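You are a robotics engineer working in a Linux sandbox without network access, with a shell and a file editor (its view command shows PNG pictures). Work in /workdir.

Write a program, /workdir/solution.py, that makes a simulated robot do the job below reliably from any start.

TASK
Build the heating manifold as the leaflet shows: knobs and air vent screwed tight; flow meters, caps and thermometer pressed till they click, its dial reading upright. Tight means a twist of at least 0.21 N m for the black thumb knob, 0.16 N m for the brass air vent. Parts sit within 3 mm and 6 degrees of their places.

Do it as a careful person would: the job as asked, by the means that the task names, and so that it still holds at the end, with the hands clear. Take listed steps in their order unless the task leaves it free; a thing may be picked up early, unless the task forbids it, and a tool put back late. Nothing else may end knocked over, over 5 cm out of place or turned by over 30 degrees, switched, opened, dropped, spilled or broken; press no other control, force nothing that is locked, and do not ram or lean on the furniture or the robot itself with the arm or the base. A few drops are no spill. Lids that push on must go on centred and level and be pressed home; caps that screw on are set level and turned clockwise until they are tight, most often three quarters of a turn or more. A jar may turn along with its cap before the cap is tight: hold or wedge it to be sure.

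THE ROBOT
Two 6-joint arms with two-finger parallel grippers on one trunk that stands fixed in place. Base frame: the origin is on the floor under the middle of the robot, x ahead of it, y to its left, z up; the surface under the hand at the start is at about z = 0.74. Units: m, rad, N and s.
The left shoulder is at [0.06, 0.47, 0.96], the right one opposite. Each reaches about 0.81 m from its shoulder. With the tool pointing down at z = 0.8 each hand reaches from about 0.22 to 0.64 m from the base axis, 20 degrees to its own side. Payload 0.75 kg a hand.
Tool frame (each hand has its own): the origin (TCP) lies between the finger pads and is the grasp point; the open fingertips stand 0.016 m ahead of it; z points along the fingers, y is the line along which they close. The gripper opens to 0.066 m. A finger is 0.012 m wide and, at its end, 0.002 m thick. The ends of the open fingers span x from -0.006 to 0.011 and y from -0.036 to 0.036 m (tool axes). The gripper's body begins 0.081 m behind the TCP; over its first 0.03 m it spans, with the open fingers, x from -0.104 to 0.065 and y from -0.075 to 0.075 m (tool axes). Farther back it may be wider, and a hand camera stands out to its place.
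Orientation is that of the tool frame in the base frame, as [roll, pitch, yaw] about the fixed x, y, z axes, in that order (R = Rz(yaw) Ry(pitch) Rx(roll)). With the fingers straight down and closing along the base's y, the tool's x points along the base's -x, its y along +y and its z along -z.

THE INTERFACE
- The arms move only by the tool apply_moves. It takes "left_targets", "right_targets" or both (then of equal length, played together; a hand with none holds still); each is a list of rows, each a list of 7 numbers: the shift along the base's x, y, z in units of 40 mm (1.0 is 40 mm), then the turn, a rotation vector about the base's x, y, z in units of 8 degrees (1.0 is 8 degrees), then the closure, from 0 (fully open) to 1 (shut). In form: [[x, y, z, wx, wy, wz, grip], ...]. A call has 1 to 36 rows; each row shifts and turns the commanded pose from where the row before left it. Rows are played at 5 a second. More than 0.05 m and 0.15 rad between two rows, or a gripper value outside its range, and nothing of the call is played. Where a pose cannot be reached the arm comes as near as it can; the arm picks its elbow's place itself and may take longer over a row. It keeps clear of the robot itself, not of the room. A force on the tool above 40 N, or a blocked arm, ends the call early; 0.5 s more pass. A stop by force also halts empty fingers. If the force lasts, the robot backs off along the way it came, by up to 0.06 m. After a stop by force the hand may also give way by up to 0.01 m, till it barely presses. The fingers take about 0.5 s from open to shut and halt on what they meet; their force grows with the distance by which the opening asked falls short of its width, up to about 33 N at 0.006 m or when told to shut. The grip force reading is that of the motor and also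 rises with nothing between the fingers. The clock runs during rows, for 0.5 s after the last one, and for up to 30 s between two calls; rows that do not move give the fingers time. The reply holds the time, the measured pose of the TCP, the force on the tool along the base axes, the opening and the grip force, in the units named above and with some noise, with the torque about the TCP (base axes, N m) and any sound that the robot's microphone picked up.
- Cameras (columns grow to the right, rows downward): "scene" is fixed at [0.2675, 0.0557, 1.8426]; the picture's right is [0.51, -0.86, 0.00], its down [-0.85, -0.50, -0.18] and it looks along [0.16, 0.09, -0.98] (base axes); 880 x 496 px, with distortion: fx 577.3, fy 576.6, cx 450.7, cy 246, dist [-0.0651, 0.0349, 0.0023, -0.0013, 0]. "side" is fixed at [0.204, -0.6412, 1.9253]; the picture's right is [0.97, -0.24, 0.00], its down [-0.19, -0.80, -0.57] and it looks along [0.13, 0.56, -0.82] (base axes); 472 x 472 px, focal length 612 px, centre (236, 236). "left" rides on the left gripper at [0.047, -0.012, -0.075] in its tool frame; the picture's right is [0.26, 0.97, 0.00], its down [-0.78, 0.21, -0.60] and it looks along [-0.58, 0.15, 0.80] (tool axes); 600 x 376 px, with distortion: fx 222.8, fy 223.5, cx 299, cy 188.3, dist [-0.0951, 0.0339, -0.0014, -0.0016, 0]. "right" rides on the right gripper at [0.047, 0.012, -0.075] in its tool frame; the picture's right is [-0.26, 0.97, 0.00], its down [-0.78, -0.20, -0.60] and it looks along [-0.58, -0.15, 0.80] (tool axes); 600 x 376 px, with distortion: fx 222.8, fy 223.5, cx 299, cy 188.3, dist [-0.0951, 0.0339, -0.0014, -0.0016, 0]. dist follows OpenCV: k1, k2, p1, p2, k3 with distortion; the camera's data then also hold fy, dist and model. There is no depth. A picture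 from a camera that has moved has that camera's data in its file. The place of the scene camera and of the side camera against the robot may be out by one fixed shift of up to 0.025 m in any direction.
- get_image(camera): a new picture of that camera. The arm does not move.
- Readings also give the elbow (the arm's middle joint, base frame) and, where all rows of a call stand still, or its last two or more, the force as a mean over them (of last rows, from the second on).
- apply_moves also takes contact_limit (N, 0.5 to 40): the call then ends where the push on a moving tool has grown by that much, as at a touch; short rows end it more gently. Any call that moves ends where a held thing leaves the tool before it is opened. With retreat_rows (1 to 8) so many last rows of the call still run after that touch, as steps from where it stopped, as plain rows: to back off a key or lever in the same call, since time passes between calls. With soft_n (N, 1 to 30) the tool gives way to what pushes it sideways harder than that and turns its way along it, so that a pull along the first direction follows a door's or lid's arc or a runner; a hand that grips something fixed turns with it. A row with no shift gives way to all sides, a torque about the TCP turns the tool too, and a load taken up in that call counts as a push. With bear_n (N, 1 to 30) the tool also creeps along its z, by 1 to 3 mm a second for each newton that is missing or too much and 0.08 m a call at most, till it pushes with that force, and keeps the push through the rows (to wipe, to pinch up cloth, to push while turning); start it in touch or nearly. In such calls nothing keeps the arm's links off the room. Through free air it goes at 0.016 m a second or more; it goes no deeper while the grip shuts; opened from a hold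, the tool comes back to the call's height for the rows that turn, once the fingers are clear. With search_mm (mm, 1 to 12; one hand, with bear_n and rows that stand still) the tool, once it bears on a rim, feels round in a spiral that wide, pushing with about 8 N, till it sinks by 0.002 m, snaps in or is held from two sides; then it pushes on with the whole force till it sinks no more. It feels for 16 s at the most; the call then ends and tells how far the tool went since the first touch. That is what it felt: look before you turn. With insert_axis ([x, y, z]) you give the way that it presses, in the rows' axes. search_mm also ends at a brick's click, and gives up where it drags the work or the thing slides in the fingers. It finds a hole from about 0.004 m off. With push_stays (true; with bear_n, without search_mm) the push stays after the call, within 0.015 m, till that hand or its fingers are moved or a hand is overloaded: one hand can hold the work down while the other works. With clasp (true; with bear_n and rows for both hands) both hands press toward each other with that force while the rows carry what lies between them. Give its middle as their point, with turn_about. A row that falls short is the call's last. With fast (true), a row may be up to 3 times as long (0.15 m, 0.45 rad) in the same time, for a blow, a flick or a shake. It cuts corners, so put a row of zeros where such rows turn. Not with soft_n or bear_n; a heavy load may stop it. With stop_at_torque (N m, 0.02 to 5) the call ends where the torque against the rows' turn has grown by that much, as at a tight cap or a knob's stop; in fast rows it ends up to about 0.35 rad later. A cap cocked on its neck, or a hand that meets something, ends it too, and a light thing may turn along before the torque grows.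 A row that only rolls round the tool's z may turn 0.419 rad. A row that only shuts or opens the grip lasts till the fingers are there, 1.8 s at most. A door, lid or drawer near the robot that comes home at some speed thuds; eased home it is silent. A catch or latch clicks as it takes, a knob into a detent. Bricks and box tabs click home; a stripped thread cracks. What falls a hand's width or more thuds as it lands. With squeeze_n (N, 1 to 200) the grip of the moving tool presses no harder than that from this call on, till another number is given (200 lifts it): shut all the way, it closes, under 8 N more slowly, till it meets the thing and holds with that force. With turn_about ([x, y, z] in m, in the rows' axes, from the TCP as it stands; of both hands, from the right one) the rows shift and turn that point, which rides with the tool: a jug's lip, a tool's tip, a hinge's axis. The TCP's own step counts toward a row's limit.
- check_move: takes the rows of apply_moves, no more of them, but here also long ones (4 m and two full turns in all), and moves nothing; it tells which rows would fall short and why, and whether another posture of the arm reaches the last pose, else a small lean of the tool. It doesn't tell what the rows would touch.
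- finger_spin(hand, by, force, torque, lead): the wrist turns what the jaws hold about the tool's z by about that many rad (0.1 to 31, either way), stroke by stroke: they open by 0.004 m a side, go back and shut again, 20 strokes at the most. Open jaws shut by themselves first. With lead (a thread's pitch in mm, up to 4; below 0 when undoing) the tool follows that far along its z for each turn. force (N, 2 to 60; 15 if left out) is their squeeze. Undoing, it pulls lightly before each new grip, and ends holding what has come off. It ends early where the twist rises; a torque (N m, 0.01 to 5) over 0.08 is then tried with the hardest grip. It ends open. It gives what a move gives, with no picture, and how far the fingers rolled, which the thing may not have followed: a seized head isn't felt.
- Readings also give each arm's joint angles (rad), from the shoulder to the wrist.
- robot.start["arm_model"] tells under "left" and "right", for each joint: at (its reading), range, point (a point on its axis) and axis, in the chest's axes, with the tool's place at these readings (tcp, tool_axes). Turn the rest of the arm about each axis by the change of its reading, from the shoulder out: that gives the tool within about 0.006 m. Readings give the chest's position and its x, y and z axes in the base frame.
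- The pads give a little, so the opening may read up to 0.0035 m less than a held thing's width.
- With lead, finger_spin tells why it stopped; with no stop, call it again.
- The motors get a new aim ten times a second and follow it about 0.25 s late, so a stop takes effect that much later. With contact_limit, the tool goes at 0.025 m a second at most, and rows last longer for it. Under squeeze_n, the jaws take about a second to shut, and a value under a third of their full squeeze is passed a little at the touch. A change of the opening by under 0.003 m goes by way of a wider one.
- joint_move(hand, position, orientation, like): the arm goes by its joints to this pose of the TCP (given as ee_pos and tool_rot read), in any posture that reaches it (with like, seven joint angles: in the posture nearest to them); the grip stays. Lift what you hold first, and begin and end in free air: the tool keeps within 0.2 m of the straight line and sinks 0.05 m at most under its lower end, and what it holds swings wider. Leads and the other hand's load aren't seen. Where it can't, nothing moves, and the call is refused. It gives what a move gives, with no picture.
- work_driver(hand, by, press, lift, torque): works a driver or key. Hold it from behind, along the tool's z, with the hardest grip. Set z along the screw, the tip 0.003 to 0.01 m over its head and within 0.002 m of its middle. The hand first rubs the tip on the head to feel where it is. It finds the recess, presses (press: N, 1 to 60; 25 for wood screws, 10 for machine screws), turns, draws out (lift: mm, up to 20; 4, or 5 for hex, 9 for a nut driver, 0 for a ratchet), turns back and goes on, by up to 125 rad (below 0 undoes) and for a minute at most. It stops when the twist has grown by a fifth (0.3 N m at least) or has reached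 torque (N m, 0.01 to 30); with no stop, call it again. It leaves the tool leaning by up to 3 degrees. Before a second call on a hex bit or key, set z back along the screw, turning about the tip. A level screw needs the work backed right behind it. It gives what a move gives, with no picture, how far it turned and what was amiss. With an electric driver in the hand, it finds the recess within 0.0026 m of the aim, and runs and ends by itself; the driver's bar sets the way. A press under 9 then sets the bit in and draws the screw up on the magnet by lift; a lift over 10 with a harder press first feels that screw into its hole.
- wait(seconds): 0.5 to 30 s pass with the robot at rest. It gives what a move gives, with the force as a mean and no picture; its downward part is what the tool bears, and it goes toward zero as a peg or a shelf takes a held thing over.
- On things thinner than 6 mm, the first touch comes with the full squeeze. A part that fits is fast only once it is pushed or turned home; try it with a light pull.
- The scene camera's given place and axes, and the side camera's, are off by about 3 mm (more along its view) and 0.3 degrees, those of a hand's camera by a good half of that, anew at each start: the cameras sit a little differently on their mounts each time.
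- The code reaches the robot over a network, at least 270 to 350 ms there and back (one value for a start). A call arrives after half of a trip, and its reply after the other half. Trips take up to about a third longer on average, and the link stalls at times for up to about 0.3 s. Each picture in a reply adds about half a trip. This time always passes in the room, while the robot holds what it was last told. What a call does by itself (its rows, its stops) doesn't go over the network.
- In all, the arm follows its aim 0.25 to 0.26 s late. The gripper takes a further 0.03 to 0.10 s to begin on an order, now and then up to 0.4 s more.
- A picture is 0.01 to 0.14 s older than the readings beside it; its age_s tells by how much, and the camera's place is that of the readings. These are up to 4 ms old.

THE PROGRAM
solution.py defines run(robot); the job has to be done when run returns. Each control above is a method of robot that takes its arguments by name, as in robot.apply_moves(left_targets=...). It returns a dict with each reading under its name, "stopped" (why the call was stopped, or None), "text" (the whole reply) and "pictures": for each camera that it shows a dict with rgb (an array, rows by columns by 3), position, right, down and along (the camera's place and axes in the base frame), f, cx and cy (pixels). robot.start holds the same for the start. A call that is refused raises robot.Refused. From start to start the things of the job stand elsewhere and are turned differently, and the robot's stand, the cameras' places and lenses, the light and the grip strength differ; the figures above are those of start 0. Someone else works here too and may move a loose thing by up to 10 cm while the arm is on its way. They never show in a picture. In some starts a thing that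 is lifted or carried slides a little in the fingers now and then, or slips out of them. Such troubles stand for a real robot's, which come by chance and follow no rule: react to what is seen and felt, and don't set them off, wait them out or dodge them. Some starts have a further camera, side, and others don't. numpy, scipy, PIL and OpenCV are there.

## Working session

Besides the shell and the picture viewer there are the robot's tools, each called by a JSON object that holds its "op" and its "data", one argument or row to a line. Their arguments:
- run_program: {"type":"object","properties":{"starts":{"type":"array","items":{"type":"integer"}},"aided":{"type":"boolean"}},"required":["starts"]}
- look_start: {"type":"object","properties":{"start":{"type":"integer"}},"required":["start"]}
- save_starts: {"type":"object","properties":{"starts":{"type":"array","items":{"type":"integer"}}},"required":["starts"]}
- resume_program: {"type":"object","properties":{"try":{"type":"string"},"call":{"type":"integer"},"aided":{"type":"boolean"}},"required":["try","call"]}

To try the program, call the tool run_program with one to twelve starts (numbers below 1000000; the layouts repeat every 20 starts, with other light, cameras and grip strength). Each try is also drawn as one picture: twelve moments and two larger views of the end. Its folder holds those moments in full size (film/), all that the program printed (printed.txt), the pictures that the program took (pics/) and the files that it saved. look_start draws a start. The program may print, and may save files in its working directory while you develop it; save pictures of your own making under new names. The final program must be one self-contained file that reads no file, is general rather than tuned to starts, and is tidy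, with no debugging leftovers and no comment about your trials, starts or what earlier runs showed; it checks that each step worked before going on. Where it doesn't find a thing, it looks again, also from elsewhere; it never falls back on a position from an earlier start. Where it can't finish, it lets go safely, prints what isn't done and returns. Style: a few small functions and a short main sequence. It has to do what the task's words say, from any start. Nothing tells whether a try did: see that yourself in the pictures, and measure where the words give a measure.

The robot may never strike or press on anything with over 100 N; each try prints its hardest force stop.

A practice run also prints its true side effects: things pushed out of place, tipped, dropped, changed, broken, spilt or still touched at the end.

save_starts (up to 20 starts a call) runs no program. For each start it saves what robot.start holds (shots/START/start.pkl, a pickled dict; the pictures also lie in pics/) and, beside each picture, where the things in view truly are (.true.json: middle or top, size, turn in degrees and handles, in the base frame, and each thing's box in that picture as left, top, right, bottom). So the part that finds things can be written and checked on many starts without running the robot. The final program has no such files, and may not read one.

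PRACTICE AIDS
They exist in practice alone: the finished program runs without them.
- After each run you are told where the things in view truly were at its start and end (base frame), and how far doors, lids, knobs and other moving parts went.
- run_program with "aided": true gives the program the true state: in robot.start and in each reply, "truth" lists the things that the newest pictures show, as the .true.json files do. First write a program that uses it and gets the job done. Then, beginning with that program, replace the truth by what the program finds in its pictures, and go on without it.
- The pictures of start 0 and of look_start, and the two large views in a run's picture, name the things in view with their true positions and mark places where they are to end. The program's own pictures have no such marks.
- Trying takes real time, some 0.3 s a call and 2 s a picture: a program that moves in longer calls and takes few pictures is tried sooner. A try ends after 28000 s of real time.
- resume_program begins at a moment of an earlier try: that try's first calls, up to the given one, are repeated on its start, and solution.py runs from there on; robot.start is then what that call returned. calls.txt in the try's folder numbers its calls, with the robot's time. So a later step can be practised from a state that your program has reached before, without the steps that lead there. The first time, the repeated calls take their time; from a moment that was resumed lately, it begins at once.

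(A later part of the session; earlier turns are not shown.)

```bash
cd /workdir && cat src/c_vision.py src/d_arm.py
```

```text
# ---------------------------------------------------------------- pictures and edge fitting

# For each colour: how its outline shows in log red, green and blue (inside minus outside), and
# how much a mere step in brightness counts.
CONTRAST = np.array([(-0.7, 0, 0.7), (1.1, -1.1, 0), (0.3, 1.2, -1.5), (-1.3, 0, 1.3), (-0.6, 0.4, 1.0),
                     (-1.0, -0.4, 0.7), (0.8, 0.8, -0.6)])
SHADING = np.array([0.15, 0.15, 0.25, 0.8, 0.3, 0.3, 0.3])

CELL = 2 * MM
GRID = np.stack(np.meshgrid(np.arange(0.12, 0.82, CELL), np.arange(-0.46, 0.70, CELL), indexing="ij"), -1)


def level(height):
    """Every fifth of the grid's points, at so many millimetres above the bench."""
    return np.insert(GRID[2::5, 2::5], 2, BENCH + height * MM, axis=2)


class View:
    """A picture with its lens and the believed pose of its camera."""

    def __init__(self, picture, camera, occluders=()):
        self.picture, self.camera, self.occluders = picture, camera, list(occluders)
        self.focal = np.array([picture["f"], picture.get("fy", picture["f"])])
        self.centre = np.array([picture["cx"], picture["cy"]])
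        self.distortion = np.array(picture.get("dist", np.zeros(5)), float)
        self.size = np.array(picture["rgb"].shape[1::-1])
        self.logs = np.log(picture["rgb"].astype(np.float32) + 14)

    def project(self, points):
        local = apply(inverse(self.camera), points)
        flat = np.clip(local[..., :2] / np.maximum(local[..., 2:], 1e-3), -3, 3)
        x, y = flat[..., 0], flat[..., 1]
        k1, k2, p1, p2, k3 = self.distortion
        r2 = x * x + y * y
        scale = 1 + r2 * (k1 + r2 * (k2 + r2 * k3))
        bent = np.stack([x * scale + 2 * p1 * x * y + p2 * (r2 + 2 * x * x),
                         y * scale + 2 * p2 * x * y + p1 * (r2 + 2 * y * y)], -1)
        return self.centre + self.focal * bent

    def sees(self, points):
        pixels = self.project(points)
        seen = ((pixels > 3) & (pixels < self.size - 4)).all(1)
        for model, place in self.occluders:
            back = inverse(place)
            seen[seen] = ~model.hides(apply(back, points[seen]), apply(back, self.camera[:3, 3]), 0.4 * MM)
        return seen

    def sharpness(self, points):
        """How well a level patch at each point shows."""
        sight = self.camera[:3, 3] - points
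        return self.sees(points) * (self.focal[0] * MM * sight[:, 2] / (sight * sight).sum(1)) ** 2

    def materials(self):
        """How much, up to 255, each pixel looks like each of the colours, judged against the bench's brown."""
        points = level(0).reshape(-1, 3)
        column, row = self.project(points[self.sees(points)]).astype(int).T
        samples = self.logs[row, column]
        warmth = samples[:, 0] - samples[:, 2]
        bench = np.median(samples[warmth >= np.median(warmth)], axis=0)
        red, green, blue = cv2.split(self.logs - bench)
        cold, light = blue - red, (red + green + blue) / 3
        is_blue = ramp(cold, 0.58, 0.82) * ramp(-red, -0.35, -0.15)
        pale, bright = ramp(cold, 0.12, 0.3) * (1 - is_blue), ramp(light, 0.05, 0.35)
        return np.uint8(255 * np.array([
            is_blue, ramp(red - 1.3 * green + 0.3 * blue, 0.12, 0.28), ramp(1.8 * green - 0.8 * red - blue, 0.1, 0.24),
            pale * (0.7 + 0.3 * bright), pale * (0.3 + 0.7 * bright), pale * (1 - 0.6 * bright),
            ramp(light, 0.1, 0.3) * ramp(-cold, -0.1, 0.02)]))

    def slopes(self, low, high, mixes, blur):
        """Gradients (x + iy) of mixes of the colours within a window, scaled to the height of a step."""
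        smooth = cv2.GaussianBlur(self.logs[low[1]:high[1], low[0]:high[0]], (0, 0), blur)
        mixed = [cv2.transform(smooth, mix[None] * 1.25 * np.hypot(blur, 0.9)) for mix in mixes]
        return np.array([cv2.merge([cv2.Sobel(one, -1, dx, 1 - dx, ksize=1) for dx in (1, 0)]) for one in mixed]).view(np.complex64)


class Outline:
    """The edge points of a posed model that a view can see, and how they move with the pose."""

    def __init__(self, view, model, place, most=500):
        eye = apply(inverse(place), view.camera[:3, 3])
        sight = eye - model.points
        front_a, front_b = (sight * model.face_a).sum(1) > 0, (sight * model.face_b).sum(1) > 0
        index = np.flatnonzero((front_a != front_b) | (front_a & model.sharp))
        points = apply(place, model.points[index])
        pixels = view.project(points)
        along = view.project(points + model.spans[index] @ place[:3, :3].T) - pixels
        framed = ((pixels > 3) & (pixels < view.size - 4)).all(1)
        length = np.linalg.norm(along, axis=1) * framed
        self.stride = max(1.5, length.sum() / (2 * most))
        pick = np.flatnonzero(np.diff(np.floor(np.cumsum(length) / self.stride), prepend=0) > 0)
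        pick = pick[~model.hides(model.points[index[pick]], eye)]
        seen = view.sees(points[pick])
        self.share = framed.mean() * seen.sum() / max(len(seen), 1)
        pick = pick[seen]
        self.index, points, along = index[pick], points[pick], unit(along[pick])
        self.pixels = view.project(points)
        shifts = np.stack([view.project(points + 1e-5 * axis) - self.pixels for axis in np.eye(3)], -1) / 1e-5
        self.motion = np.concatenate([shifts, np.cross((points - place[:3, 3])[:, None], shifts)], -1)
        outward = np.cross(model.spans[self.index], sight[self.index])
        outward *= np.sign((outward * (model.face_a + model.face_b)[self.index]).sum(1))[:, None]
        normals = along[:, ::-1] * (1, -1)
        self.normals = normals * np.sign(np.einsum("ni,nij,nj->n", normals, shifts, outward @ place[:3, :3].T))[:, None]
        self.colour = model.colour[self.index]
        self.rim = (front_a != front_b)[self.index]
        self.weight = np.where(self.rim, 1.0, 0.4)

    def strength(self, view, steps, blur):
        """For each step of the pose, how much the picture looks like the outline's edges there."""
        motion, steps = np.float32(self.motion), np.float32(steps)
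        column, row = (np.int32(np.clip(steps @ motion[:, k].T + np.float32(self.pixels[:, k] + 0.5), 0, int(view.size[k]) - 1))
                       for k in (0, 1))
        low = np.maximum(np.array([column.min(), row.min()]) - 3 * blur, 0)
        colours, channel = np.unique(self.colour, return_inverse=True)
        slopes = view.slopes(low, np.array([column.max(), row.max()]) + 3 * blur, [np.full(3, 1 / 3), *CONTRAST[colours]], blur)
        cell, across = (row - int(low[1])) * slopes.shape[2] + column - int(low[0]), np.complex64(self.normals @ (1, -1j))
        shade = np.abs((slopes.take(cell) * across).real) * np.float32(np.where(self.rim, SHADING[self.colour], 1))
        colour = np.maximum(-(slopes.take(cell + np.int32(channel + 1) * slopes[0].size) * across).real, 0) * self.rim
        return np.tanh(1.5 * (colour + shade)) @ np.float32(self.weight / self.weight.sum())

    def profiles(self, view, offsets):
        """Edge strength, interpolated, at these distances along each point's normal."""
        grid = (self.pixels[:, None] + offsets[:, None] * self.normals[:, None]).astype(np.float32)
        rise = np.gradient(cv2.remap(view.logs, grid, None, cv2.INTER_CUBIC, borderMode=cv2.BORDER_REPLICATE), offsets, axis=1)
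        rise = cv2.GaussianBlur(rise, (9, 1), 2)
        colour = np.maximum(-np.einsum("nsc,nc->ns", rise, CONTRAST[self.colour]), 0)
        shade = np.abs(rise.mean(2))
        return 3 * np.where(self.rim[:, None], colour + SHADING[self.colour, None] * shade, shade)

    def offsets(self, view, reach):
        """For each point, the distance to the likeliest edge near it and that edge's weight."""
        steps = np.arange(-2 * reach - 1.5, 2 * reach + 1.6, 0.25)
        profile = self.profiles(view, steps)
        peaks = (profile >= np.roll(profile, 1, 1)) & (profile > np.roll(profile, -1, 1))
        peaks[:, [0, -1]] = False
        merit = peaks * np.tanh(1.5 * profile) * np.exp(-0.5 * (steps / reach) ** 2)
        best = np.clip(merit.argmax(1), 1, len(steps) - 2)
        before, at, after = (profile[np.arange(len(best)), best + k] for k in (-1, 0, 1))
        fine = np.clip(0.5 * (after - before) / np.maximum(2 * at - before - after, 1e-6), -0.5, 0.5)
        return steps[best] + 0.25 * fine, merit.max(1) * self.weight


class Fit:
    """A model's pose in a view: the score tells how well its edges show, the share how much of it is in sight."""

    def __init__(self, view, model, guess, prior):
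        self.view, self.model, self.guess = view, model, guess
        self.place, self.prior = guess, prior + 1e-14 * np.eye(6)
        self.score, self.share, self.information = 0.0, 0.0, np.zeros((6, 6))
        if self.search():
            self.polish()

    def search(self, draws=1500):
        """Draws poses from the prior and narrows down on the best of them, from blurred edges to sharp ones."""
        random = np.random.default_rng(0)
        root, stiffness = np.linalg.cholesky(self.prior), np.linalg.inv(self.prior)
        steps, centre = None, np.zeros(6)
        for _ in range(8):
            outline = Outline(self.view, self.model, nudged(self.guess, centre), 110)
            if len(outline.index) < 12:
                return False
            moves = outline.motion.reshape(-1, 6) / np.sqrt(len(outline.index))
            if steps is None:
                width = np.linalg.norm(moves @ root)
                blur = 4 if width > 14 else 2 if width > 5 else 1
                steps = 1.3 * random.standard_normal((draws * (4 if width > 14 else 1), 6)) @ root.T
                steps[0] = 0
            else:
                cloud = np.linalg.inv(stiffness + moves.T @ moves * 6 / blur ** 2)
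                steps = np.vstack([steps, np.repeat(steps, 15, 0) + random.multivariate_normal(np.zeros(6), cloud, 15 * len(steps), method="cholesky")])
            merit = outline.strength(self.view, steps - centre, blur) - 0.002 * (steps @ stiffness * steps).sum(1)
            steps = steps[np.argsort(-merit)[:30]]
            settled = np.linalg.norm(moves @ (steps[0] - centre)) < blur
            centre = steps[0]
            if settled and blur == 1:
                break
            blur = max(1, blur // 2) if settled else blur
        self.place = nudged(self.guess, centre)
        return True

    def polish(self):
        """Gauss-Newton steps on the distances to the nearest edges."""
        stiffness = np.linalg.inv(self.prior)
        for reach in (1.8, 1.3, 1.0, 0.8, 0.8):
            outline = Outline(self.view, self.model, self.place)
            if len(outline.index) < 12:
                return
            offsets, weights = outline.offsets(self.view, reach)
            slopes = np.einsum("ni,nij->nj", outline.normals, outline.motion)
            weighted = slopes.T * weights * min(1.0, outline.stride / 8) / 0.5 ** 2
            self.information = weighted @ slopes
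            pull = weighted @ offsets - stiffness @ difference(self.place, self.guess)
            self.place = nudged(self.place, np.linalg.solve(self.information + stiffness, pull))
        self.score = weights.sum() / outline.weight.sum()
        self.share = outline.share


# ---------------------------------------------------------------- arms

UPPER_ARM, FOREARM, WRIST_TO_TOOL, ELBOW_CRANK = 0.30586, 0.3, 0.19974, 0.196
JOINT_RANGES = np.array([(-3, -1.8, 0.3, -3, 0.1, -3.02), (3, 1.2, 3, 3, 2.12, 3.02)])
FULL_OPENING, SHOULDER_STRENGTH, BAR_WEIGHT = 66, 14.2, 6.0


def about(axis, angles):
    """Rotation matrices about the x (0), y (1) or z (2) axis."""
    matrix = np.zeros(np.shape(angles) + (3, 3))
    i, j = (axis + 1) % 3, (axis + 2) % 3
    matrix[..., axis, axis] = 1
    matrix[..., i, i] = matrix[..., j, j] = np.cos(angles)
    matrix[..., j, i], matrix[..., i, j] = np.sin(angles), -np.sin(angles)
    return matrix


def camera_of(picture):
    axes = np.column_stack([picture["right"], picture["down"], picture["along"]])
    return pose(picture["position"], Rotation.from_matrix(axes).as_rotvec())


class Linkage:
    """An arm's kinematics, with the errors of its joint readings as far as they have been learned."""

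    def __init__(self, start, name):
        geometry = start["arm_model"][name]
        self.side = np.sign(geometry["axis"][0][2])
        self.shoulder = np.add(start["chest position"], geometry["point"][1])
        self.errors, self.payload = np.zeros(15), 0.0
        self.doubt = np.diag(np.square([1 * DEG] * 3 + [2 * DEG] * 3 + [0.25 * DEG] * 6 + [0.015, 0.015, 0.001]))

    def chain(self, joints):
        """Tool poses, joint axes and points on these axes."""
        waist, shoulder, elbow, twist, pitch, roll = np.moveaxis(joints, -1, 0)
        base = about(2, self.side * waist)
        forearm = base @ about(1, shoulder + elbow)
        wrist = forearm @ about(2, self.side * twist)
        tool = np.zeros(waist.shape + (4, 4))
        tool[..., :3, :3] = wrist @ about(1, pitch) @ about(2, self.side * roll)
        middle = self.shoulder + UPPER_ARM * (base @ about(1, shoulder + ELBOW_CRANK))[..., 2]
        end = middle + FOREARM * forearm[..., 2]
        tool[..., :3, 3], tool[..., 3, 3] = end + WRIST_TO_TOOL * tool[..., :3, 2], 1
        axes = [self.side * base[..., 2], base[..., 1], base[..., 1], self.side * forearm[..., 2], wrist[..., 1],
                self.side * tool[..., :3, 2]]
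        return tool, np.stack(axes, -2), np.stack(np.broadcast_arrays(self.shoulder, self.shoulder, middle, end, end, end), -2)

    def unchain(self, tools):
        """Joint angles for tool poses; the elbow is straight where the pose is too far."""
        x, y, z = np.moveaxis(tools[..., :3, 3] - WRIST_TO_TOOL * tools[..., :3, 2] - self.shoulder, -1, 0)
        cosine = (x * x + y * y + z * z - UPPER_ARM ** 2 - FOREARM ** 2) / (2 * UPPER_ARM * FOREARM)
        heading, bend = np.arctan2(y, x), np.arccos(np.clip(cosine, -1, 1))
        upper = np.arctan2(np.hypot(x, y), z) - np.arctan2(FOREARM * np.sin(bend), UPPER_ARM + FOREARM * np.cos(bend))
        hand = about(1, -upper - bend) @ about(2, -heading) @ tools[..., :3, :3]
        return np.stack([self.side * heading, upper - ELBOW_CRANK, bend + ELBOW_CRANK,
                         self.side * np.arctan2(hand[..., 1, 2], hand[..., 0, 2]), np.arccos(np.clip(hand[..., 2, 2], -1, 1)),
                         self.side * np.arctan2(hand[..., 2, 1], -hand[..., 2, 0])], -1)

    def loads(self, joints, payload=None):
        """Rough torques of the weight of the arm and its payload on the joints."""
        tool, axes, points = self.chain(joints)
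        hand = (tool[..., :3, 3] - 0.11 * tool[..., :3, 2] - 0.012 * tool[..., :3, 0])[..., None, :]
        moment = 9 * (hand - points) + 8 * (points[..., 3:4, :] - points)
        moment += (payload or self.payload) * (tool[..., None, :3, 3] - points)
        moment[..., :2, :] += 8 * (points[..., 2:3, :] - self.shoulder)
        return np.cross(axes, moment)[..., 2] * -1

    def with_shoulder(self, joints, shoulder):
        """Joint angles that put the tool on the same point with the shoulder at this angle; the hand tilts instead."""
        goal, joints = self.chain(joints)[0][:3, 3], np.r_[joints[0], shoulder, joints[2:]]
        for _ in range(3):
            tool, axes, points = self.chain(joints)
            joints[::2] += np.linalg.solve(np.cross(axes, tool[:3, 3] - points)[::2].T, goal - tool[:3, 3])
        return joints

    def influence(self, joints):
        """How the joints' true angles depend on the first twelve errors: offsets, sag and play."""
        loads = self.loads(joints)[..., None, :]
        every = np.broadcast_to(np.eye(6), loads.shape[:-2] + (6, 6))
        return np.concatenate([every, (every * loads)[..., 1:5], (every * np.tanh(loads / 0.05))[..., 3:5]], -1)

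    def tool_at(self, joints):
        tools = self.chain(joints + self.influence(joints) @ self.errors[:12])[0]
        tools[..., :3, 3] += self.errors[12:]
        return tools

    def joints_for(self, tools):
        tools = np.array(tools)
        tools[..., :3, 3] -= self.errors[12:]
        joints = self.unchain(tools)
        return joints - self.influence(joints - self.errors[:6]) @ self.errors[:12]

    def sensitivity(self, joints, point):
        """The step of a point that rides with the tool, per unit of each error."""
        _, axes, points = self.chain(joints)
        return np.c_[np.r_[np.cross(axes, point - self.errors[12:] - points).T, axes.T] @ self.influence(joints), np.eye(6, 3)]

    def play(self, joints, point):
        """Covariance of such a point's step from what no calibration removes."""
        slopes = self.sensitivity(joints, point)[:, :6] * [0.08, 0.1, 0.1, 0.15, 0.2, 0.15] * DEG
        return slopes @ slopes.T + spread(0.2, 0.2, 0.05, 0.05)

    def vagueness(self, joints, point):
        """Covariance of the step by which a fixed thing at this point may seem to be off."""
        slopes = self.sensitivity(joints, point)
        return slopes @ self.doubt @ slopes.T + self.play(joints, point)

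    def learn(self, joints, truth, fit):
        """Kalman update from a fit of something whose pose is known."""
        slopes = -self.sensitivity(joints, truth[:3, 3])
        weight = fit.information @ np.linalg.inv(np.eye(6) + self.play(joints, truth[:3, 3]) @ fit.information)
        self.doubt = np.linalg.inv(np.linalg.inv(self.doubt) + slopes.T @ weight @ slopes)
        self.errors = self.errors + self.doubt @ slopes.T @ weight @ difference(fit.place, truth)


def eased(count):
    """Shares of the way after each of so many rows, starting and ending gently."""
    share = np.arange(1, count + 1) / count
    return 0.35 * share + 0.65 * share * share * (3 - 2 * share)


def straight(start, goal, pace=0.025):
    """Tool poses, one a row, on the straight way to the goal."""
    step = difference(goal, start)
    count = int(max(np.linalg.norm(step[:3]) / pace, np.linalg.norm(step[3:]) / (3.5 * pace))) + 1
    return np.array([nudged(start, step * share) for share in eased(count)])


def swing(start, goal):
    """Joint angles, one set a row, on the straight way through joint space."""
    count = int(np.max(np.abs(goal - start) / [0.055, 0.055, 0.07, 0.11, 0.11, 0.11])) + 1
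    return start + np.outer(eased(count), goal - start)


class Arm(Linkage):
    """Moves one arm and looks through its camera."""

    def __init__(self, robot, name):
        super().__init__(robot.start, name)
        self.robot, self.name = robot, name
        self.slack, self.gap, self.clicked = 0.0, FULL_OPENING, False
        self.move, self.held, self.mishaps = None, None, []
        self.note(robot.start)
        picture = robot.start["pictures"][name]
        self.lens = self.mount = inverse(self.chain(self.joints)[0]) @ camera_of(picture)
        self.lens_doubt = spread(1.7, 1.7, 0.15, 0.15)
        self.find_fingers(picture)

    def note(self, reply):
        self.clicked |= "snap" in reply.get("text", "")
        turn = Rotation.from_euler("xyz", reply[self.name + "_tool_rot"]).as_rotvec()
        self.joints = self.unchain(pose(reply[self.name + "_ee_pos"], turn))
        self.opening = reply[self.name + "_gripper_width"] / MM
        return reply

    @property
    def tool(self):
        return self.tool_at(self.joints)

    @property
    def holds(self):
        return bool(self.move) and abs(self.opening - self.move.width) < 4.5

    def find_fingers(self, picture):
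        """Learns how the camera sits on the gripper from a picture of the open fingers."""
        fit = Fit(View(picture, self.lens), finger_model(FULL_OPENING), np.eye(4), self.lens_doubt)
        if fit.score > 0.25:
            self.lens = inverse(fit.place) @ self.lens
            self.lens_doubt = np.linalg.inv(np.linalg.inv(self.lens_doubt) + 0.1 * fit.information)

    def look(self):
        picture = self.robot.get_image(camera=self.name)["pictures"][self.name]
        self.joints = self.unchain(camera_of(picture) @ inverse(self.mount))
        return self.view(picture, self.joints)

    def view(self, picture, joints):
        """A picture, seen from where the camera is now believed to have been."""
        tool = self.tool_at(joints)
        return View(picture, tool @ self.lens, [(finger_model(round(self.opening), True), tool)])

    def play_rows(self, steps, **options):
        """Plays the steps; tells whether a limit on the torque ended them. Any other stop is trouble."""
        closure = float(np.clip(1 - self.gap / FULL_OPENING, 0, 1))
        rows = [[*map(float, step[:3] / 0.04), *map(float, step[3:] / (8 * DEG)), closure] for step in steps]
        for first in range(0, len(rows), 36):
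            stop = self.note(self.robot.apply_moves(**{self.name + "_targets": rows[first:first + 36]}, **options))["stopped"]
            if stop:
                self.slack = 0.0
                if "torque grew" in stop:
                    return True
                raise Trouble(stop)
        return False

    def follow(self, path, still=1, **options):
        """Runs through joint angles, one set a row, leading the shoulder by what its friction holds back.

        Far out, the shoulder is too weak to rise with a bar in the hand; there the other joints stand in for it.
        """
        aims = [self.joints]
        for aim in path:
            highest = aims[-1][1] - 0.07 * (abs(self.loads(aims[-1])[1]) < SHOULDER_STRENGTH)
            aims.append(np.clip(self.with_shoulder(aim, highest) if self.payload and aim[1] < highest else aim, *JOINT_RANGES))
        aims = np.array(aims)
        for aim, turn, load in zip(aims, np.diff(aims[:, 1], prepend=aims[0, 1]), np.abs(self.loads(aims)[:, 1])):
            band = 0.001 + 0.0015 * load
            self.slack = np.clip(self.slack + 3 * turn, -band, band)
            aim[1] += self.slack
        tools = self.chain(aims)[0]
        steps = []
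        for start, end in zip(tools, tools[1:]):
            step = difference(end, start)
            count = int(max(np.linalg.norm(step[:3]) / 0.049, np.linalg.norm(step[3:]) / 0.148)) + 1
            steps += [step / count] * count
        return self.play_rows(steps + [np.zeros(6)] * still, **options)

    def slide(self, goal, pace=0.025, **options):
        """Moves the tool straight to the goal."""
        return self.follow(self.joints_for(straight(self.tool, goal, pace)), **options)

    def miss(self, goal, point):
        """The step that a point, given in the tool's frame, still lacks."""
        return lever(goal[:3, :3] @ point) @ difference(goal, self.tool)

    def creep(self, goal, point, pace=0.01, **options):
        """Brings the point to its place, never upwards. The wrist, which has least friction, makes up small misses."""
        tool, miss = self.tool, self.miss(goal, point)
        reach = tool[:3, :3] @ (point + (0, 0, WRIST_TO_TOOL))
        sweep = lever(reach)[:3, 3:]
        turn = np.r_[np.linalg.solve(sweep[:2, :2], miss[:2] - sweep[:2, 2] * miss[5]), miss[5]]
        if np.linalg.norm(turn - miss[3:]) > 1.3 * DEG:
            return self.slide(raised(goal, -max(miss[2], 0)), pace, **options)
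        step = lever(tool[:3, 2] * WRIST_TO_TOOL) @ np.r_[0, 0, min(miss[2] - sweep[2] @ turn, 0), turn]
        return self.slide(nudged(tool, step), pace, **options)

    def settle(self, goal, point, across=0.6, upward=2.5, tries=6):
        """Creeps to the goal until the point lies within so many millimetres of its place."""
        for attempt in range(tries + 1):
            miss = self.miss(goal, point)
            if np.hypot(*miss[:2]) < across * MM and abs(miss[2]) < upward * MM and np.linalg.norm(miss[3:]) < 1.6 * DEG:
                return True
            if miss[2] > upward * MM and attempt < tries - 1:
                self.slide(raised(goal, 0.035), still=2)
                self.slide(raised(goal, 0.012), 0.015)
            if attempt < tries:
                self.creep(goal, point)
        return False

    def set_fingers(self, gap, **options):
        self.gap = gap
        self.play_rows([np.zeros(6)], **options)
```

```bash
cd /workdir && cat src/e_world.py src/f_plan.py
```

```text
# ---------------------------------------------------------------- finding things

# For each kind: the ways it may rest, each as its lean in degrees and the height at which it shows best.
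RESTS = {
    "plate": [(0, 14)], "rack": [(0, 18.5)], "supply bar": [(0, 31)], "return bar": [(0, 31)],
    "bridge": [(0, 15.5)], "knob": [(0, 15)], "vent": [(0, 42), (90, 15)],
    "flow meter": [(0, 48), (0, 24), (95, 12), (55, 25)], "insert": [(0, 18), (76, 12)], "cap": [(0, 25), (90, 15)],
    "thermometer": [(0, 33.6), (61, 18)],
}
BASES, BARS = ("plate", "rack"), ("supply bar", "return bar")
SLENDER = ("vent", "flow meter", "insert", "cap")
ROUND = (*SLENDER, "knob", "thermometer")


def stencils(canvas, reach):
    """For each colour of a painted model, weights that count it inside the model and against it around."""
    inside = (canvas != NOTHING).astype(np.uint8)
    ring = cv2.dilate(inside, None, iterations=reach) - cv2.dilate(inside, None)
    areas = np.bincount(canvas.ravel(), minlength=NOTHING)[:NOTHING]
    for colour in np.flatnonzero(areas):
        share = np.sqrt(areas[colour]) / np.sqrt(areas).sum()
        yield colour, np.float32(share * ((canvas == colour) / areas[colour] - 0.7 * ring / max(ring.sum(), 1)))


def on_grid(points):
    return (points[..., 1::-1] - GRID[0, 0, ::-1]) / CELL


def dial_turn(view, place):
    """The turn of a thermometer's frame that lays its x axis through the top of the dial.

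    Six figures stand round the dial, 60 degrees apart; the needle, at room temperature, tells them apart.
    """
    angles, radii = np.meshgrid(np.arange(360) * DEG, np.arange(4, 12.5, 0.5))
    points = np.dstack([radii * np.cos(angles), radii * np.sin(angles), np.full(radii.shape, 33.6)]) * MM
    logs = cv2.remap(view.logs, np.float32(view.project(apply(place, points))), None, cv2.INTER_LINEAR)
    ink, redness = -logs[4:, :, 0].mean(0), (logs[..., 0] - logs[..., 1]).mean(0)
    tops = np.angle(ink @ np.exp(6j * angles[0])) / 6 + np.arange(6) * 60 * DEG
    needle = np.exp(25 * (np.cos(angles[0] - tops[:, None] - 81 * DEG) - 1))
    return pose(turn=(0, 0, tops[(needle @ redness).argmax()]))


class Thing:
    """Something on the bench: its pose, how surely it was seen there, and what it is mounted on, if it is."""

    def __init__(self, kind, place):
        self.kind, self.place, self.model = kind, place, MODELS[kind]
        self.score, self.base = 0.0, None

    @property
    def middle(self):
        return apply(self.place, self.model.middle)

    @property
    def upright(self):
        return self.place[2, 2] > np.cos(12 * DEG)

    @property
    def heights(self):
        """How high it reaches over each cell of the grid."""
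        canvas = np.zeros(GRID.shape[:2], np.float32)
        for _, corners in self.model.posed(self.place):
            fill(canvas, on_grid(corners), corners[:, 2].max() - BENCH)
        return canvas

    def doubt(self, across):
        """Covariance of its pose: small in height and lean if it stands on the bench."""
        lifted = self.upright and self.place[2, 3] > BENCH + 3 * MM
        height, lean = (6, 2) if lifted else (0.3, 0.3) if self.upright else (across / 1.5, 2.3 * across)
        return wobble(self.place, self.model.middle, across, height, lean, 0 if self.kind in ROUND else 0.7 * across)

    def clashes(self, other):
        def inside(a, b):
            return (b.model.depths(apply(inverse(b.place) @ a.place, a.model.core)) < 0).any()
        return np.linalg.norm(self.middle - other.middle) < 0.3 and (inside(self, other) or inside(other, self))

    def colours_in(self, view, place):
        """How well the picture's colours agree with the model's."""
        pixels = view.project(apply(place, self.model.corners))
        low, high = np.clip([pixels.min(0) - 7, pixels.max(0) + 8], [(0, 0), (1, 1)], [view.size - 1, view.size]).astype(int)
        canvas = self.model.paint((high - low)[::-1], lambda points: view.project(points) - low, place)
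        materials = view.materials[:, low[1]:high[1], low[0]:high[0]]
        agreement = sum((stencil * materials[colour]).sum() for colour, stencil in stencils(canvas, 5)) / 255
        if self.kind in BARS:
            spots = np.array([[(x, end * y, BAR_HEIGHT) for x in range(-10, 11, 2) for end in (1, -1)] for y in (104, 111)])
            logs = cv2.remap(view.logs, np.float32(view.project(apply(place, spots * MM))), None, cv2.INTER_LINEAR)
            redness = np.mean((logs[0] - logs[1]) @ (1, 0, -1))
            agreement += 0.3 * np.tanh(5 * redness) * (1 if self.kind == "supply bar" else -1)
        return agreement

    def examine(self, views, doubt):
        """Fits the model in the views that show it best; each one narrows down the pose for the next."""
        core = apply(self.place, self.model.core[::7])
        worth = np.array([view.sharpness(core).mean() * view.sees(core).mean() ** 2 for view in views])
        if self.kind in SLENDER:
            sights = unit(np.array([view.camera[:3, 3] for view in views]) - self.middle)
            worth *= 0.1 + ramp(np.linalg.norm(np.cross(sights, self.place[:3, 2]), axis=1), 0.2, 0.55)
        noise, marks, self.score = spread(1.5, 1.5, 0.4, 0.3), [], 0.0
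        for index in np.argsort(-worth)[:4]:
            if worth[index] < 0.12 * worth.max() + 1e-3 or marks and max(marks)[0] < 0.16 + 0.08 * len(marks):
                break
            fit = Fit(views[index], self.model, self.place, doubt + noise)
            marks.append((fit.score, self.colours_in(views[index], fit.place), np.sqrt(worth[index])))
            if fit.score > 0.35:
                self.place = nudged(self.place, doubt @ np.linalg.solve(doubt + noise, difference(fit.place, self.place)))
                weight = fit.information @ np.linalg.inv(np.eye(6) + noise @ fit.information)
                doubt = doubt @ np.linalg.inv(np.eye(6) + weight @ doubt)
        if marks:
            marks = np.array(marks)
            edges, colours = np.average(marks[:, :2], 0, marks[:, 2])
            self.score = edges * (0.5 + 0.7 * colours)
        if self.kind == "thermometer" and self.score > 0.3:
            view = views[worth.argmax()]
            self.place = self.place @ dial_turn(view, Fit(view, self.model, self.place, noise).place)
        return self


def resting(model, lean, yaw):
    """The pose of a model that rests on the plane z = 0 with its middle over the origin."""
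    place = pose(turn=(0, 0, yaw)) @ pose(turn=(0, lean * DEG, 0))
    place[:3, 3] = -np.r_[apply(place, model.middle)[:2], apply(place, model.corners)[:, 2].min()]
    return place


def layer(views, height, colours):
    """How much each of these colours shows at this height over the bench, as a mean over the views."""
    points, size = level(height), GRID.shape[1::-1]
    totals, weights = {colour: 0 for colour in colours}, 1e-4
    for view in views:
        weight = np.float32(view.sharpness(points.reshape(-1, 3))).reshape(points.shape[:2])
        weight, pixels = cv2.resize(cv2.erode(weight, None), size), cv2.resize(np.float32(view.project(points)), size)
        weights += weight
        for colour in colours:
            totals[colour] += weight * cv2.remap(view.materials[colour], pixels, None, cv2.INTER_LINEAR)
    return {colour: total / weights / 255 for colour, total in totals.items()}


def surroundings(view, plate):
    """The cells of large pale things that are not of the job, and how high the leaflets and the wall stand."""
    grey = layer([view], 0, [GREY])[GREY]
    pale = cv2.morphologyEx(np.uint8((grey > 0.62) & (plate.heights == 0)), cv2.MORPH_CLOSE, None, iterations=4)
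    foreign = cv2.dilate(cv2.erode(pale, None, iterations=20), None, iterations=22) > 0
    leaflets = np.logical_and.accumulate(foreign[::-1])[::-1]
    wall = np.logical_or.accumulate((np.median(grey, axis=0) > 0.2) & (GRID[0, :, 1] > 0.55))
    return foreign | wall, np.float32(2 * CELL * np.cumsum(leaflets, axis=0) + wall)


def proposals(views, kind, lean, height, unlikely):
    """Things of this kind that may rest on the bench, the likeliest first."""
    model, size = MODELS[kind], np.ptp(MODELS[kind].corners, axis=0).max()
    stride = 2 if size > 0.2 else 1
    colours = {colour: cv2.resize(shown, None, fx=1 / stride, fy=1 / stride, interpolation=cv2.INTER_AREA)
               for colour, shown in layer(views, height, set(model.colour)).items()}
    cells = cv2.resize(GRID, None, fx=1 / stride, fy=1 / stride, interpolation=cv2.INTER_AREA)
    count, half = 1 if kind in ROUND and lean in (0, 180) else int(12 + 240 * size), int(0.6 * size / CELL / stride) + 6
    places = [resting(model, lean, yaw) for yaw in np.arange(count) * 2 * np.pi / count]
    best, which = np.zeros(cells.shape[:2], np.float32), np.zeros(cells.shape[:2], int)
    for index, place in enumerate(places):
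        canvas = model.paint((2 * half + 1,) * 2, lambda points: points[:, 1::-1] / CELL / stride + half, place,
                             height * MM if count == 1 else np.inf)
        score = sum(cv2.filter2D(colours[colour], -1, stencil) for colour, stencil in stencils(canvas, 4 // stride))
        which[score > best], best = index, np.maximum(best, score)
    peaks = np.argwhere((best > 0.12) & (best == cv2.dilate(best, None, iterations=4 // stride)))
    best[np.broadcast_to(unlikely, GRID.shape[:2])[::stride, ::stride]] *= 0.4
    for i, j in peaks[np.argsort(-best[tuple(peaks.T)])]:
        yield Thing(kind, pose((*cells[i, j], BENCH)) @ places[which[i, j]])


def candidates(views, kind, count, known, foreign):
    """The likeliest things of this kind beside the known ones, each examined."""
    floor = np.max([thing.heights for thing in known if thing.kind in BASES] + [0 * GRID[..., 0]], axis=0)
    unlikely = np.any([thing.heights > 0 for thing in known if thing.kind != "rack"] + [foreign], axis=0)
    for lean, height in RESTS[kind]:
        free = (thing for thing in proposals(views, kind, lean, height, unlikely)
                if not any(thing.clashes(other) for other in known if other.kind not in BASES))
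        for thing in itertools.islice(free, count + (3 if lean else 9)):
            cells = thing.heights > 0
            thing.place = raised(thing.place, 0.6 * np.percentile(floor[cells], 50 if kind in ROUND else 90))
            thing.examine(views, thing.doubt(3.5))
            thing.score *= 1 - 0.3 * foreign[cells].mean()
            yield thing


def find(views, wanted, known, foreign, hints=()):
    """As many of the wanted kinds as the views show, beside the known things; hints tell where to look first."""
    hints, found = [thing.examine(views, thing.doubt(2.5)) for thing in hints], []

    def missing(kind):
        return wanted.count(kind) - sum(thing.kind == kind for thing in found)

    def admit(things, least):
        for thing in sorted(things, key=lambda thing: -thing.score):
            if thing.score > least and missing(thing.kind) and not any(thing.clashes(other) for other in found if other.kind not in BASES):
                found.append(thing)

    admit(hints, 0.55)
    for stage in (BASES, BARS, ("bridge",), ROUND):
        seen = [thing for kind in filter(missing, stage) for thing in candidates(views, kind, missing(kind), known + found, foreign)]
        admit(seen + [hint for hint in hints if hint.kind in stage], 0.3)
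    return found


# ---------------------------------------------------------------- planning

# The leaflet's steps: the part, what it goes on and where (mm), how far above that place it first
# meets its mate, and how far above it comes to rest before it is pressed or screwed home.
Step = collections.namedtuple("Step", "kind base seat mouth rest")
STEPS = [Step("supply bar", "plate", (SLOT, 0, SADDLE_TOP), 12, -2), Step("return bar", "plate", (-SLOT, 0, SADDLE_TOP), 12, -2),
         *(Step("bridge", "plate", (0, y, 47), 22, -1) for y in (SADDLE, -SADDLE)),
         *(Step("knob", "plate", (0, y, 62), 14, 4) for y in (SADDLE, -SADDLE)),
         Step("vent", "supply bar", (0, PORTS[4], 32), 12, 3),
         *(Step("flow meter", "supply bar", (0, y, 31), 13, 1) for y in PORTS[3::-1]),
         *(Step("insert", "return bar", (0, y, 31), 13, 3) for y in PORTS[3::-1]),
         *(Step("cap", "return bar", (0, y, 30.5), 30, 1) for y in PORTS[3::-1]),
         Step("thermometer", "return bar", (0, PORTS[4], 31), 13, 1)]
TORQUES = {"knob": 0.28, "vent": 0.22}
CLICKING = ("flow meter", "cap", "thermometer")

# The ways to hold each part: where the pads go (mm), the opening there, the fingers' tilts, how far they
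# stay back, their headings and their sideways leans. A makeshift hold only serves to shift a part.
Hold = collections.namedtuple("Hold", "point width tilts back headings leans makeshift", defaults=(0, (0,), (0,), False))
ANY, UPRIGHT = range(0, 360, 10), (-10, 0, 10, 18, 25, 31, 36, 41, 45, 49)
STEEP, ACROSS = (-56, -50, -44, 44, 50, 56, 62), (-115, -90, -65, 65, 90, 115)


def across(*stations):
    """Makeshift holds from above on a part that lies on its side."""
    return [Hold((0, 0, height), width, ACROSS, back, makeshift=True) for height, width, back in stations]


HOLDS = {
    **dict.fromkeys(BARS, [Hold((0, 0, 40), 21, UPRIGHT[:8], headings=range(0, 360, 30))]),
    "bridge": [Hold((0, 0, 13.5), 20, UPRIGHT[:8]), Hold((0, 0, 19.5), 20, UPRIGHT[:8:2], makeshift=True),
               *(Hold((x, 0, 13.5), 20, UPRIGHT[1:8:2], makeshift=True) for x in (-38, -22, 22, 38)),
               Hold((0, 0, 15), 20, (0, 18), leans=(-20, -10, 10, 20), makeshift=True)],
    "knob": [Hold((0, 0, 15), 29, UPRIGHT), Hold((0, 0, 20), 29, UPRIGHT, makeshift=True), *across((12, 29, 3))],
    "vent": [Hold((0, 0, 48), 29, UPRIGHT), Hold((0, 0, 44), 29, STEEP, 4.5), *across((33, 29, 3), (33, 28, 11), (14, 18, 3))],
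    "flow meter": [Hold((0, 0, 29), 19, UPRIGHT), Hold((0, 0, 46), 15, UPRIGHT), Hold((0, 0, 46), 15, STEEP, 4.5),
                   *across((22, 19, 4), (42, 15, 5))],
    "insert": [Hold((0, 0, 25), 18, UPRIGHT), Hold((0, 0, 18), 18, STEEP, 4.5), *across((17, 18, 4.5))],
    "cap": [Hold((0, 0, 28), 28, UPRIGHT), Hold((0, 0, 33), 28, UPRIGHT[7:]), Hold((0, 0, 25), 28, STEEP, 4.5), *across((18, 28, 3))],
    "thermometer": [Hold((0, 0, 29), 35, UPRIGHT + STEEP[:3], headings=range(0, 360, 15))],
}
PAD, GAP = np.array([3.5, 0, 8]) * MM, 10
JOINT_LIMITS = np.array([(-1.5, -1.6, 0.42, -2.2, 0.22, -2.85), (1.7, 1.17, 2.9, 2.2, 2.05, 2.85)])
MARGINS, CROWDING = (0, 1, 2, 5), np.array([np.inf, 4, 1.2, 0.3, 0])

Move = collections.namedtuple("Move", "cost thing router arm grip width direct")


def grasp(point, heading, tilt, back=0, lean=0):
    """The tool's pose with the pads at a point (mm), or so far back from it, tilted towards the heading."""
    tool = np.eye(4)
    tool[:3, :3] = about(2, heading * DEG) @ about(0, lean * DEG) @ about(1, np.pi - tilt * DEG)
    tool[:3, 3] = np.array(point) * MM - tool[:3, :3] @ (PAD + (0, 0, back * MM))
    return tool


def turns(angles):
    return np.array([pose(turn=(0, 0, angle * DEG)) for angle in angles])


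def symmetries(kind):
    return turns((0, 180) if kind == "bridge" else ANY if kind in ROUND and kind != "thermometer" else (0,))


@functools.lru_cache(None)
def grips(kind):
    """Tool poses in the part's frame, a row for each way and a column for each symmetry; each row's opening and makeshift."""
    rows = [(symmetries(kind) @ grasp(hold.point, heading, tilt, hold.back, lean), hold.width, hold.makeshift)
            for hold in HOLDS[kind] for heading, tilt, lean in itertools.product(hold.headings, hold.tilts, hold.leans)]
    return tuple(np.array(column) for column in zip(*rows))


@functools.lru_cache(None)
def hand_points(width, opening):
    """Points on the hand as it shuts from the opening to the width; its body is taken a little large."""
    def sheet(half_width, *profile):
        line = np.vstack([np.linspace(a, b, int(np.hypot(*np.subtract(a, b)) / 12) + 2) for a, b in zip(profile, profile[1:])])
        return [(x, y, z) for x, z in line for y in np.linspace(-half_width, half_width, half_width // 7 + 2)]

    body = (sheet(31, (69, -113), (69, -64), (30, -64)) + sheet(79, (36, -125), (36, -77), (-36, -77), (-36, -125))
            + sheet(36, (-36, -77), (-110, -77), (-110, -164)) + sheet(40, (44, -125), (44, -235)))
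    fingers = Model(finger_model(opening, True).solids, 9)
    tips = finger_model(width).corners
    return np.float32(np.vstack([np.array(body) * MM, fingers.points, np.unique(fingers.corners, axis=0), tips[tips[:, 2] > -5 * MM]]))


class Ground:
    """How high things stand over each cell, widened by each of the margins."""

    def __init__(self, heights):
        self.heights = heights
        discs = [cv2.getStructuringElement(cv2.MORPH_ELLIPSE, (2 * cells + 1,) * 2) for cells in MARGINS]
        self.widened = np.dstack([cv2.dilate(heights, disc) for disc in discs]) + np.float32(BENCH)

    def crowding(self, poses, points):
        """For each pose, the cost of how near the points that ride with it come to things; a light touch costs more."""
        points = apply_each(np.float32(poses), np.float32(points))
        column, row = np.moveaxis(np.clip(on_grid(points) + 0.5, 0, np.array(GRID.shape[1::-1]) - 1).astype(int), -1, 0)
        clearance = (points[..., 2:] - self.widened[row, column]).min(1)
        return np.minimum(CROWDING[(clearance > 2 * MM).sum(1)], 3 + CROWDING[(clearance > -1.5 * MM).sum(1)])


def strain(arm, tools):
    """How awkward each pose is for the arm: infinite where it cannot take it."""
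    joints = arm.joints_for(tools)
    _, _, elbow, twist, pitch, roll = np.moveaxis(joints, -1, 0)
    cost = np.interp(elbow, (0.42, 0.6, 1.1), (3, 1.5, 0)) + np.interp(pitch, (0.22, 0.45), (1.5, 0)) + 0.5 * twist ** 2
    cost += 0.06 * roll ** 2 + 3 * (1 + tools[..., 2, 2]) + 20 * tools[..., 2, 1] ** 2
    possible = ((joints > JOINT_LIMITS[0]) & (joints < JOINT_LIMITS[1])).all(-1)
    return np.where(possible & (tools[..., 2, 2] < -0.45) & (np.abs(tools[..., 2, 1]) < 0.37), cost, np.inf)


def effort(arm, tools, width, ground, gap=GAP):
    """The cost of bringing the hand straight down to each pose and shutting it there; more where that went wrong before."""
    above = tools.copy()
    above[:, 2, 3] += 0.05
    cost = (strain(arm, tools) + strain(arm, above)) / 2
    for mishap in arm.mishaps:
        alike = (tools[:, :3, :3] * mishap[:3, :3]).sum((1, 2)) - 3
        cost += 2.5 * np.exp(3 * alike - np.sum(np.square((tools[:, :2, 3] - mishap[:2, 3]) / 0.025), axis=1))
    possible = np.isfinite(cost)
    cost[possible] += ground.crowding(tools[possible], hand_points(width, width + gap))
    return cost


class Router:
    """Finds how to move a part to its goal: at once, or by way of a free spot on the bench."""

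    def __init__(self, bench, thing, goal, ignoring=()):
        self.bench, self.thing, self.goal = bench, thing, goal
        self.ground = bench.ground([thing, *ignoring], Thing(thing.kind, goal))

    def efforts(self, place):
        """The cost of each grip at this place: by arm, way and symmetry."""
        tools, widths, makeshift = grips(self.thing.kind)
        costs = np.zeros((len(self.bench.arms),) + tools.shape[:2])
        costs[:, makeshift] = np.inf if place is self.goal else 1
        for (index, arm), width in itertools.product(enumerate(self.bench.arms), set(widths)):
            some = place @ tools[widths == width]
            costs[index, widths == width] += effort(arm, some.reshape(-1, 4, 4), width, self.ground).reshape(some.shape[:2])
        return costs

    def lifts(self, place):
        """Like efforts, but a bar also costs where it is too heavy for the shoulder, most of all if that would have to rise."""
        costs = self.efforts(place)
        for index, arm in enumerate(self.bench.arms if self.thing.kind in BARS else ()):
            here, there = (arm.joints_for(end @ grips(self.thing.kind)[0]) for end in (place, self.goal))
            excess = np.abs(arm.loads(here, BAR_WEIGHT)[..., 1]) - SHOULDER_STRENGTH
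            costs[index] += np.interp(excess, (-1.2, -0.2, 0.5, 3), (0, 1.5, 15, 40)) * np.where(there[..., 1] > here[..., 1], 0.3, 1)
        return costs

    def hindrance(self, direct):
        """The cost of the best grip where the part rests and, if it is to go there, of the best one at its goal."""
        return self.efforts(self.thing.place).min() + (self.efforts(self.goal).min() if direct else 0)

    def spots(self):
        """Poses on roomy parts of the bench, each with the cost of what would be left to do from there."""
        model, last = self.thing.model, self.efforts(self.goal).min(2)
        poses = [resting(model, 0, yaw * DEG) for yaw in range(0, 360, 30 if len(symmetries(self.thing.kind)) < 3 else 360)]
        if not self.thing.upright:
            poses += [resting(model, lean, yaw * DEG) for lean, _ in RESTS[self.thing.kind] if lean > 60 for yaw in range(0, 360, 30)]
        home = apply(self.bench.plate.place, (-0.16, 0, 0))[:2]
        room = cv2.distanceTransform(np.uint8((self.ground.heights == 0) & ~self.bench.foreign), cv2.DIST_L2, 5) * CELL
        merit = 60 * np.minimum(room, 0.06) - 3 * np.linalg.norm(GRID - home, axis=-1)
        merit[(GRID[..., 0] < home[0] - 0.04) | (room < 0.03) | (np.linalg.norm(GRID - self.thing.middle[:2], axis=-1) < 0.04)] = -9
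        for _ in range(8):
            cell = np.unravel_index(merit.argmax(), merit.shape)
            places = pose((*GRID[cell], BENCH)) @ np.array(poses)
            feet = apply_each(places, model.points[::3])[..., :2]
            column, row = np.moveaxis(np.clip(on_grid(feet), 0, np.array(room.shape[::-1]) - 1).astype(int), -1, 0)
            for place in places[room[row, column].min(1) > 8 * MM]:
                yield place, 5.5 - merit[cell] + min((self.lifts(place).min(2) + last).min(), 14)
            merit[np.linalg.norm(GRID - GRID[cell], axis=-1) < 0.07] = -9

    def best(self, arrival, direct):
        """The cheapest destination, given a function that tells the costs of the ways to arrive at one."""
        routes = [(arrival(self.goal), self.goal)] if direct else []
        if not routes or routes[0][0].min() > 6.5:
            routes += [(arrival(place) + rest, place) for place, rest in self.spots()]
        costs, place = min(routes, key=lambda route: route[0].min(), default=(np.array([np.inf]), None))
        return costs.min(), np.unravel_index(costs.argmin(), costs.shape), place

    def move(self, direct=True):
        """The next move of the part from where it rests."""
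        first = self.lifts(self.thing.place)
        if np.isinf(first.min()):
            return Move(np.inf, self.thing, self, None, None, None, direct)
        cost, way, _ = self.best(lambda place: first.min(2) + self.efforts(place).min(2), direct)
        tools, widths, makeshift = grips(self.thing.kind)
        arm, row = way if np.isfinite(cost) else (0, 0)
        return Move(cost, self.thing, self, self.bench.arms[arm], tools[row, first[arm, row].argmin()], widths[row],
                    direct and not makeshift[row])

    def drop_off(self, arm, direct):
        """Where to take the part as it sits in the hand, and how turned."""
        choices, grip = symmetries(self.thing.kind), inverse(arm.held)
        cost, way, place = self.best(lambda place: effort(arm, place @ choices @ grip, arm.move.width, self.ground), direct)
        if np.isinf(cost):
            raise Trouble(f"nowhere to put the {self.thing.kind}")
        return place, choices[way]


def shut_in(bench, index):
    """The loose parts that no hand could take any more once this step is done."""
    step, later = STEPS[index], [step.kind for step in STEPS[index + 1:]]
    for thing in bench.loose:
        if thing.kind in later and np.linalg.norm(thing.middle - bench.goal(step)[:3, 3]) < 0.25:
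            router = Router(bench, thing, bench.goal(step), bench.loose)
            now = router.efforts(thing.place).min()
            router.ground = Ground(np.maximum(router.ground.heights, Thing(step.kind, router.goal).heights))
            if router.efforts(thing.place).min() > max(now + 1, 4.5):
                yield thing


def next_move(bench, index):
    """What to move next for this step: its own part, or one that is in the way or would be shut in."""
    step = STEPS[index]
    goal = raised(bench.goal(step), max(step.rest, 0) * MM)

    def aside(thing):
        its_step = next(later for later in STEPS[index:] if later.kind == thing.kind)
        return Router(bench, thing, bench.goal(its_step)).move(direct=False)

    def hindering(move):
        hindrance, ends = move.router.hindrance(move.direct), [move.thing.middle] + [goal[:3, 3]] * move.direct
        near = sorted((thing for thing in bench.loose if thing is not move.thing and hindrance > 5),
                      key=lambda thing: np.linalg.norm(thing.middle - ends, axis=1).min())[:5]
        helpful = [thing for thing in near if Router(bench, move.thing, goal, [thing]).hindrance(move.direct) < hindrance - 2.5]
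        return helpful or near[:2 * np.isinf(hindrance)]

    endangered = list(shut_in(bench, index))
    own = [thing for thing in bench.loose if thing.kind == step.kind]
    if not own:
        raise Trouble(f"no {step.kind} in sight")
    moves = [min((Router(bench, thing, goal).move() for thing in [thing for thing in own if thing in endangered] or own),
                 key=lambda move: move.cost)]
    ways = [Thing(step.kind, raised(place, height * MM)) for place in (moves[0].thing.place, goal) for height in range(0, 60, 12)]
    obstacles = [thing for thing in bench.loose if thing in endangered or any(thing.clashes(way) for way in ways)]
    for _ in range(3):
        obstacles = [thing for thing in obstacles + hindering(moves[-1]) if all(thing is not move.thing for move in moves)]
        if not obstacles:
            break
        moves, obstacles = moves + [min(map(aside, obstacles), key=lambda move: move.cost)], []
    moves = [move for move in moves if np.isfinite(move.cost)]
    if not moves:
        raise Trouble(f"no way to take the {step.kind}")
    return moves[-1]


def best_stroke(bench, thing):
    """The arm, the fingers' tilt and heading, and the angle that turn this screw the farthest at one stroke."""
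    (point, width, tilts, *_), options = HOLDS[thing.kind][0], []
    ground, headings = bench.ground([thing]), np.arange(-200, 201, 10)
    for arm, tilt in itertools.product(bench.arms, tilts[1:]):
        tools = np.array([grasp(thing.place[:3, 3] / MM + point, heading, tilt) for heading in headings])
        costs = effort(arm, tools, width, ground, 14)
        for first, last in itertools.combinations(range(len(headings)), 2):
            if 3 <= last - first <= 18:
                options.append((costs[first:last + 1].max() + 30 / (last - first), arm, tilt, headings[last], 10 * (last - first)))
    cost, *stroke = min(options, key=lambda option: option[0])
    if np.isinf(cost):
        raise Trouble(f"no room to turn the {thing.kind}")
    return stroke
```

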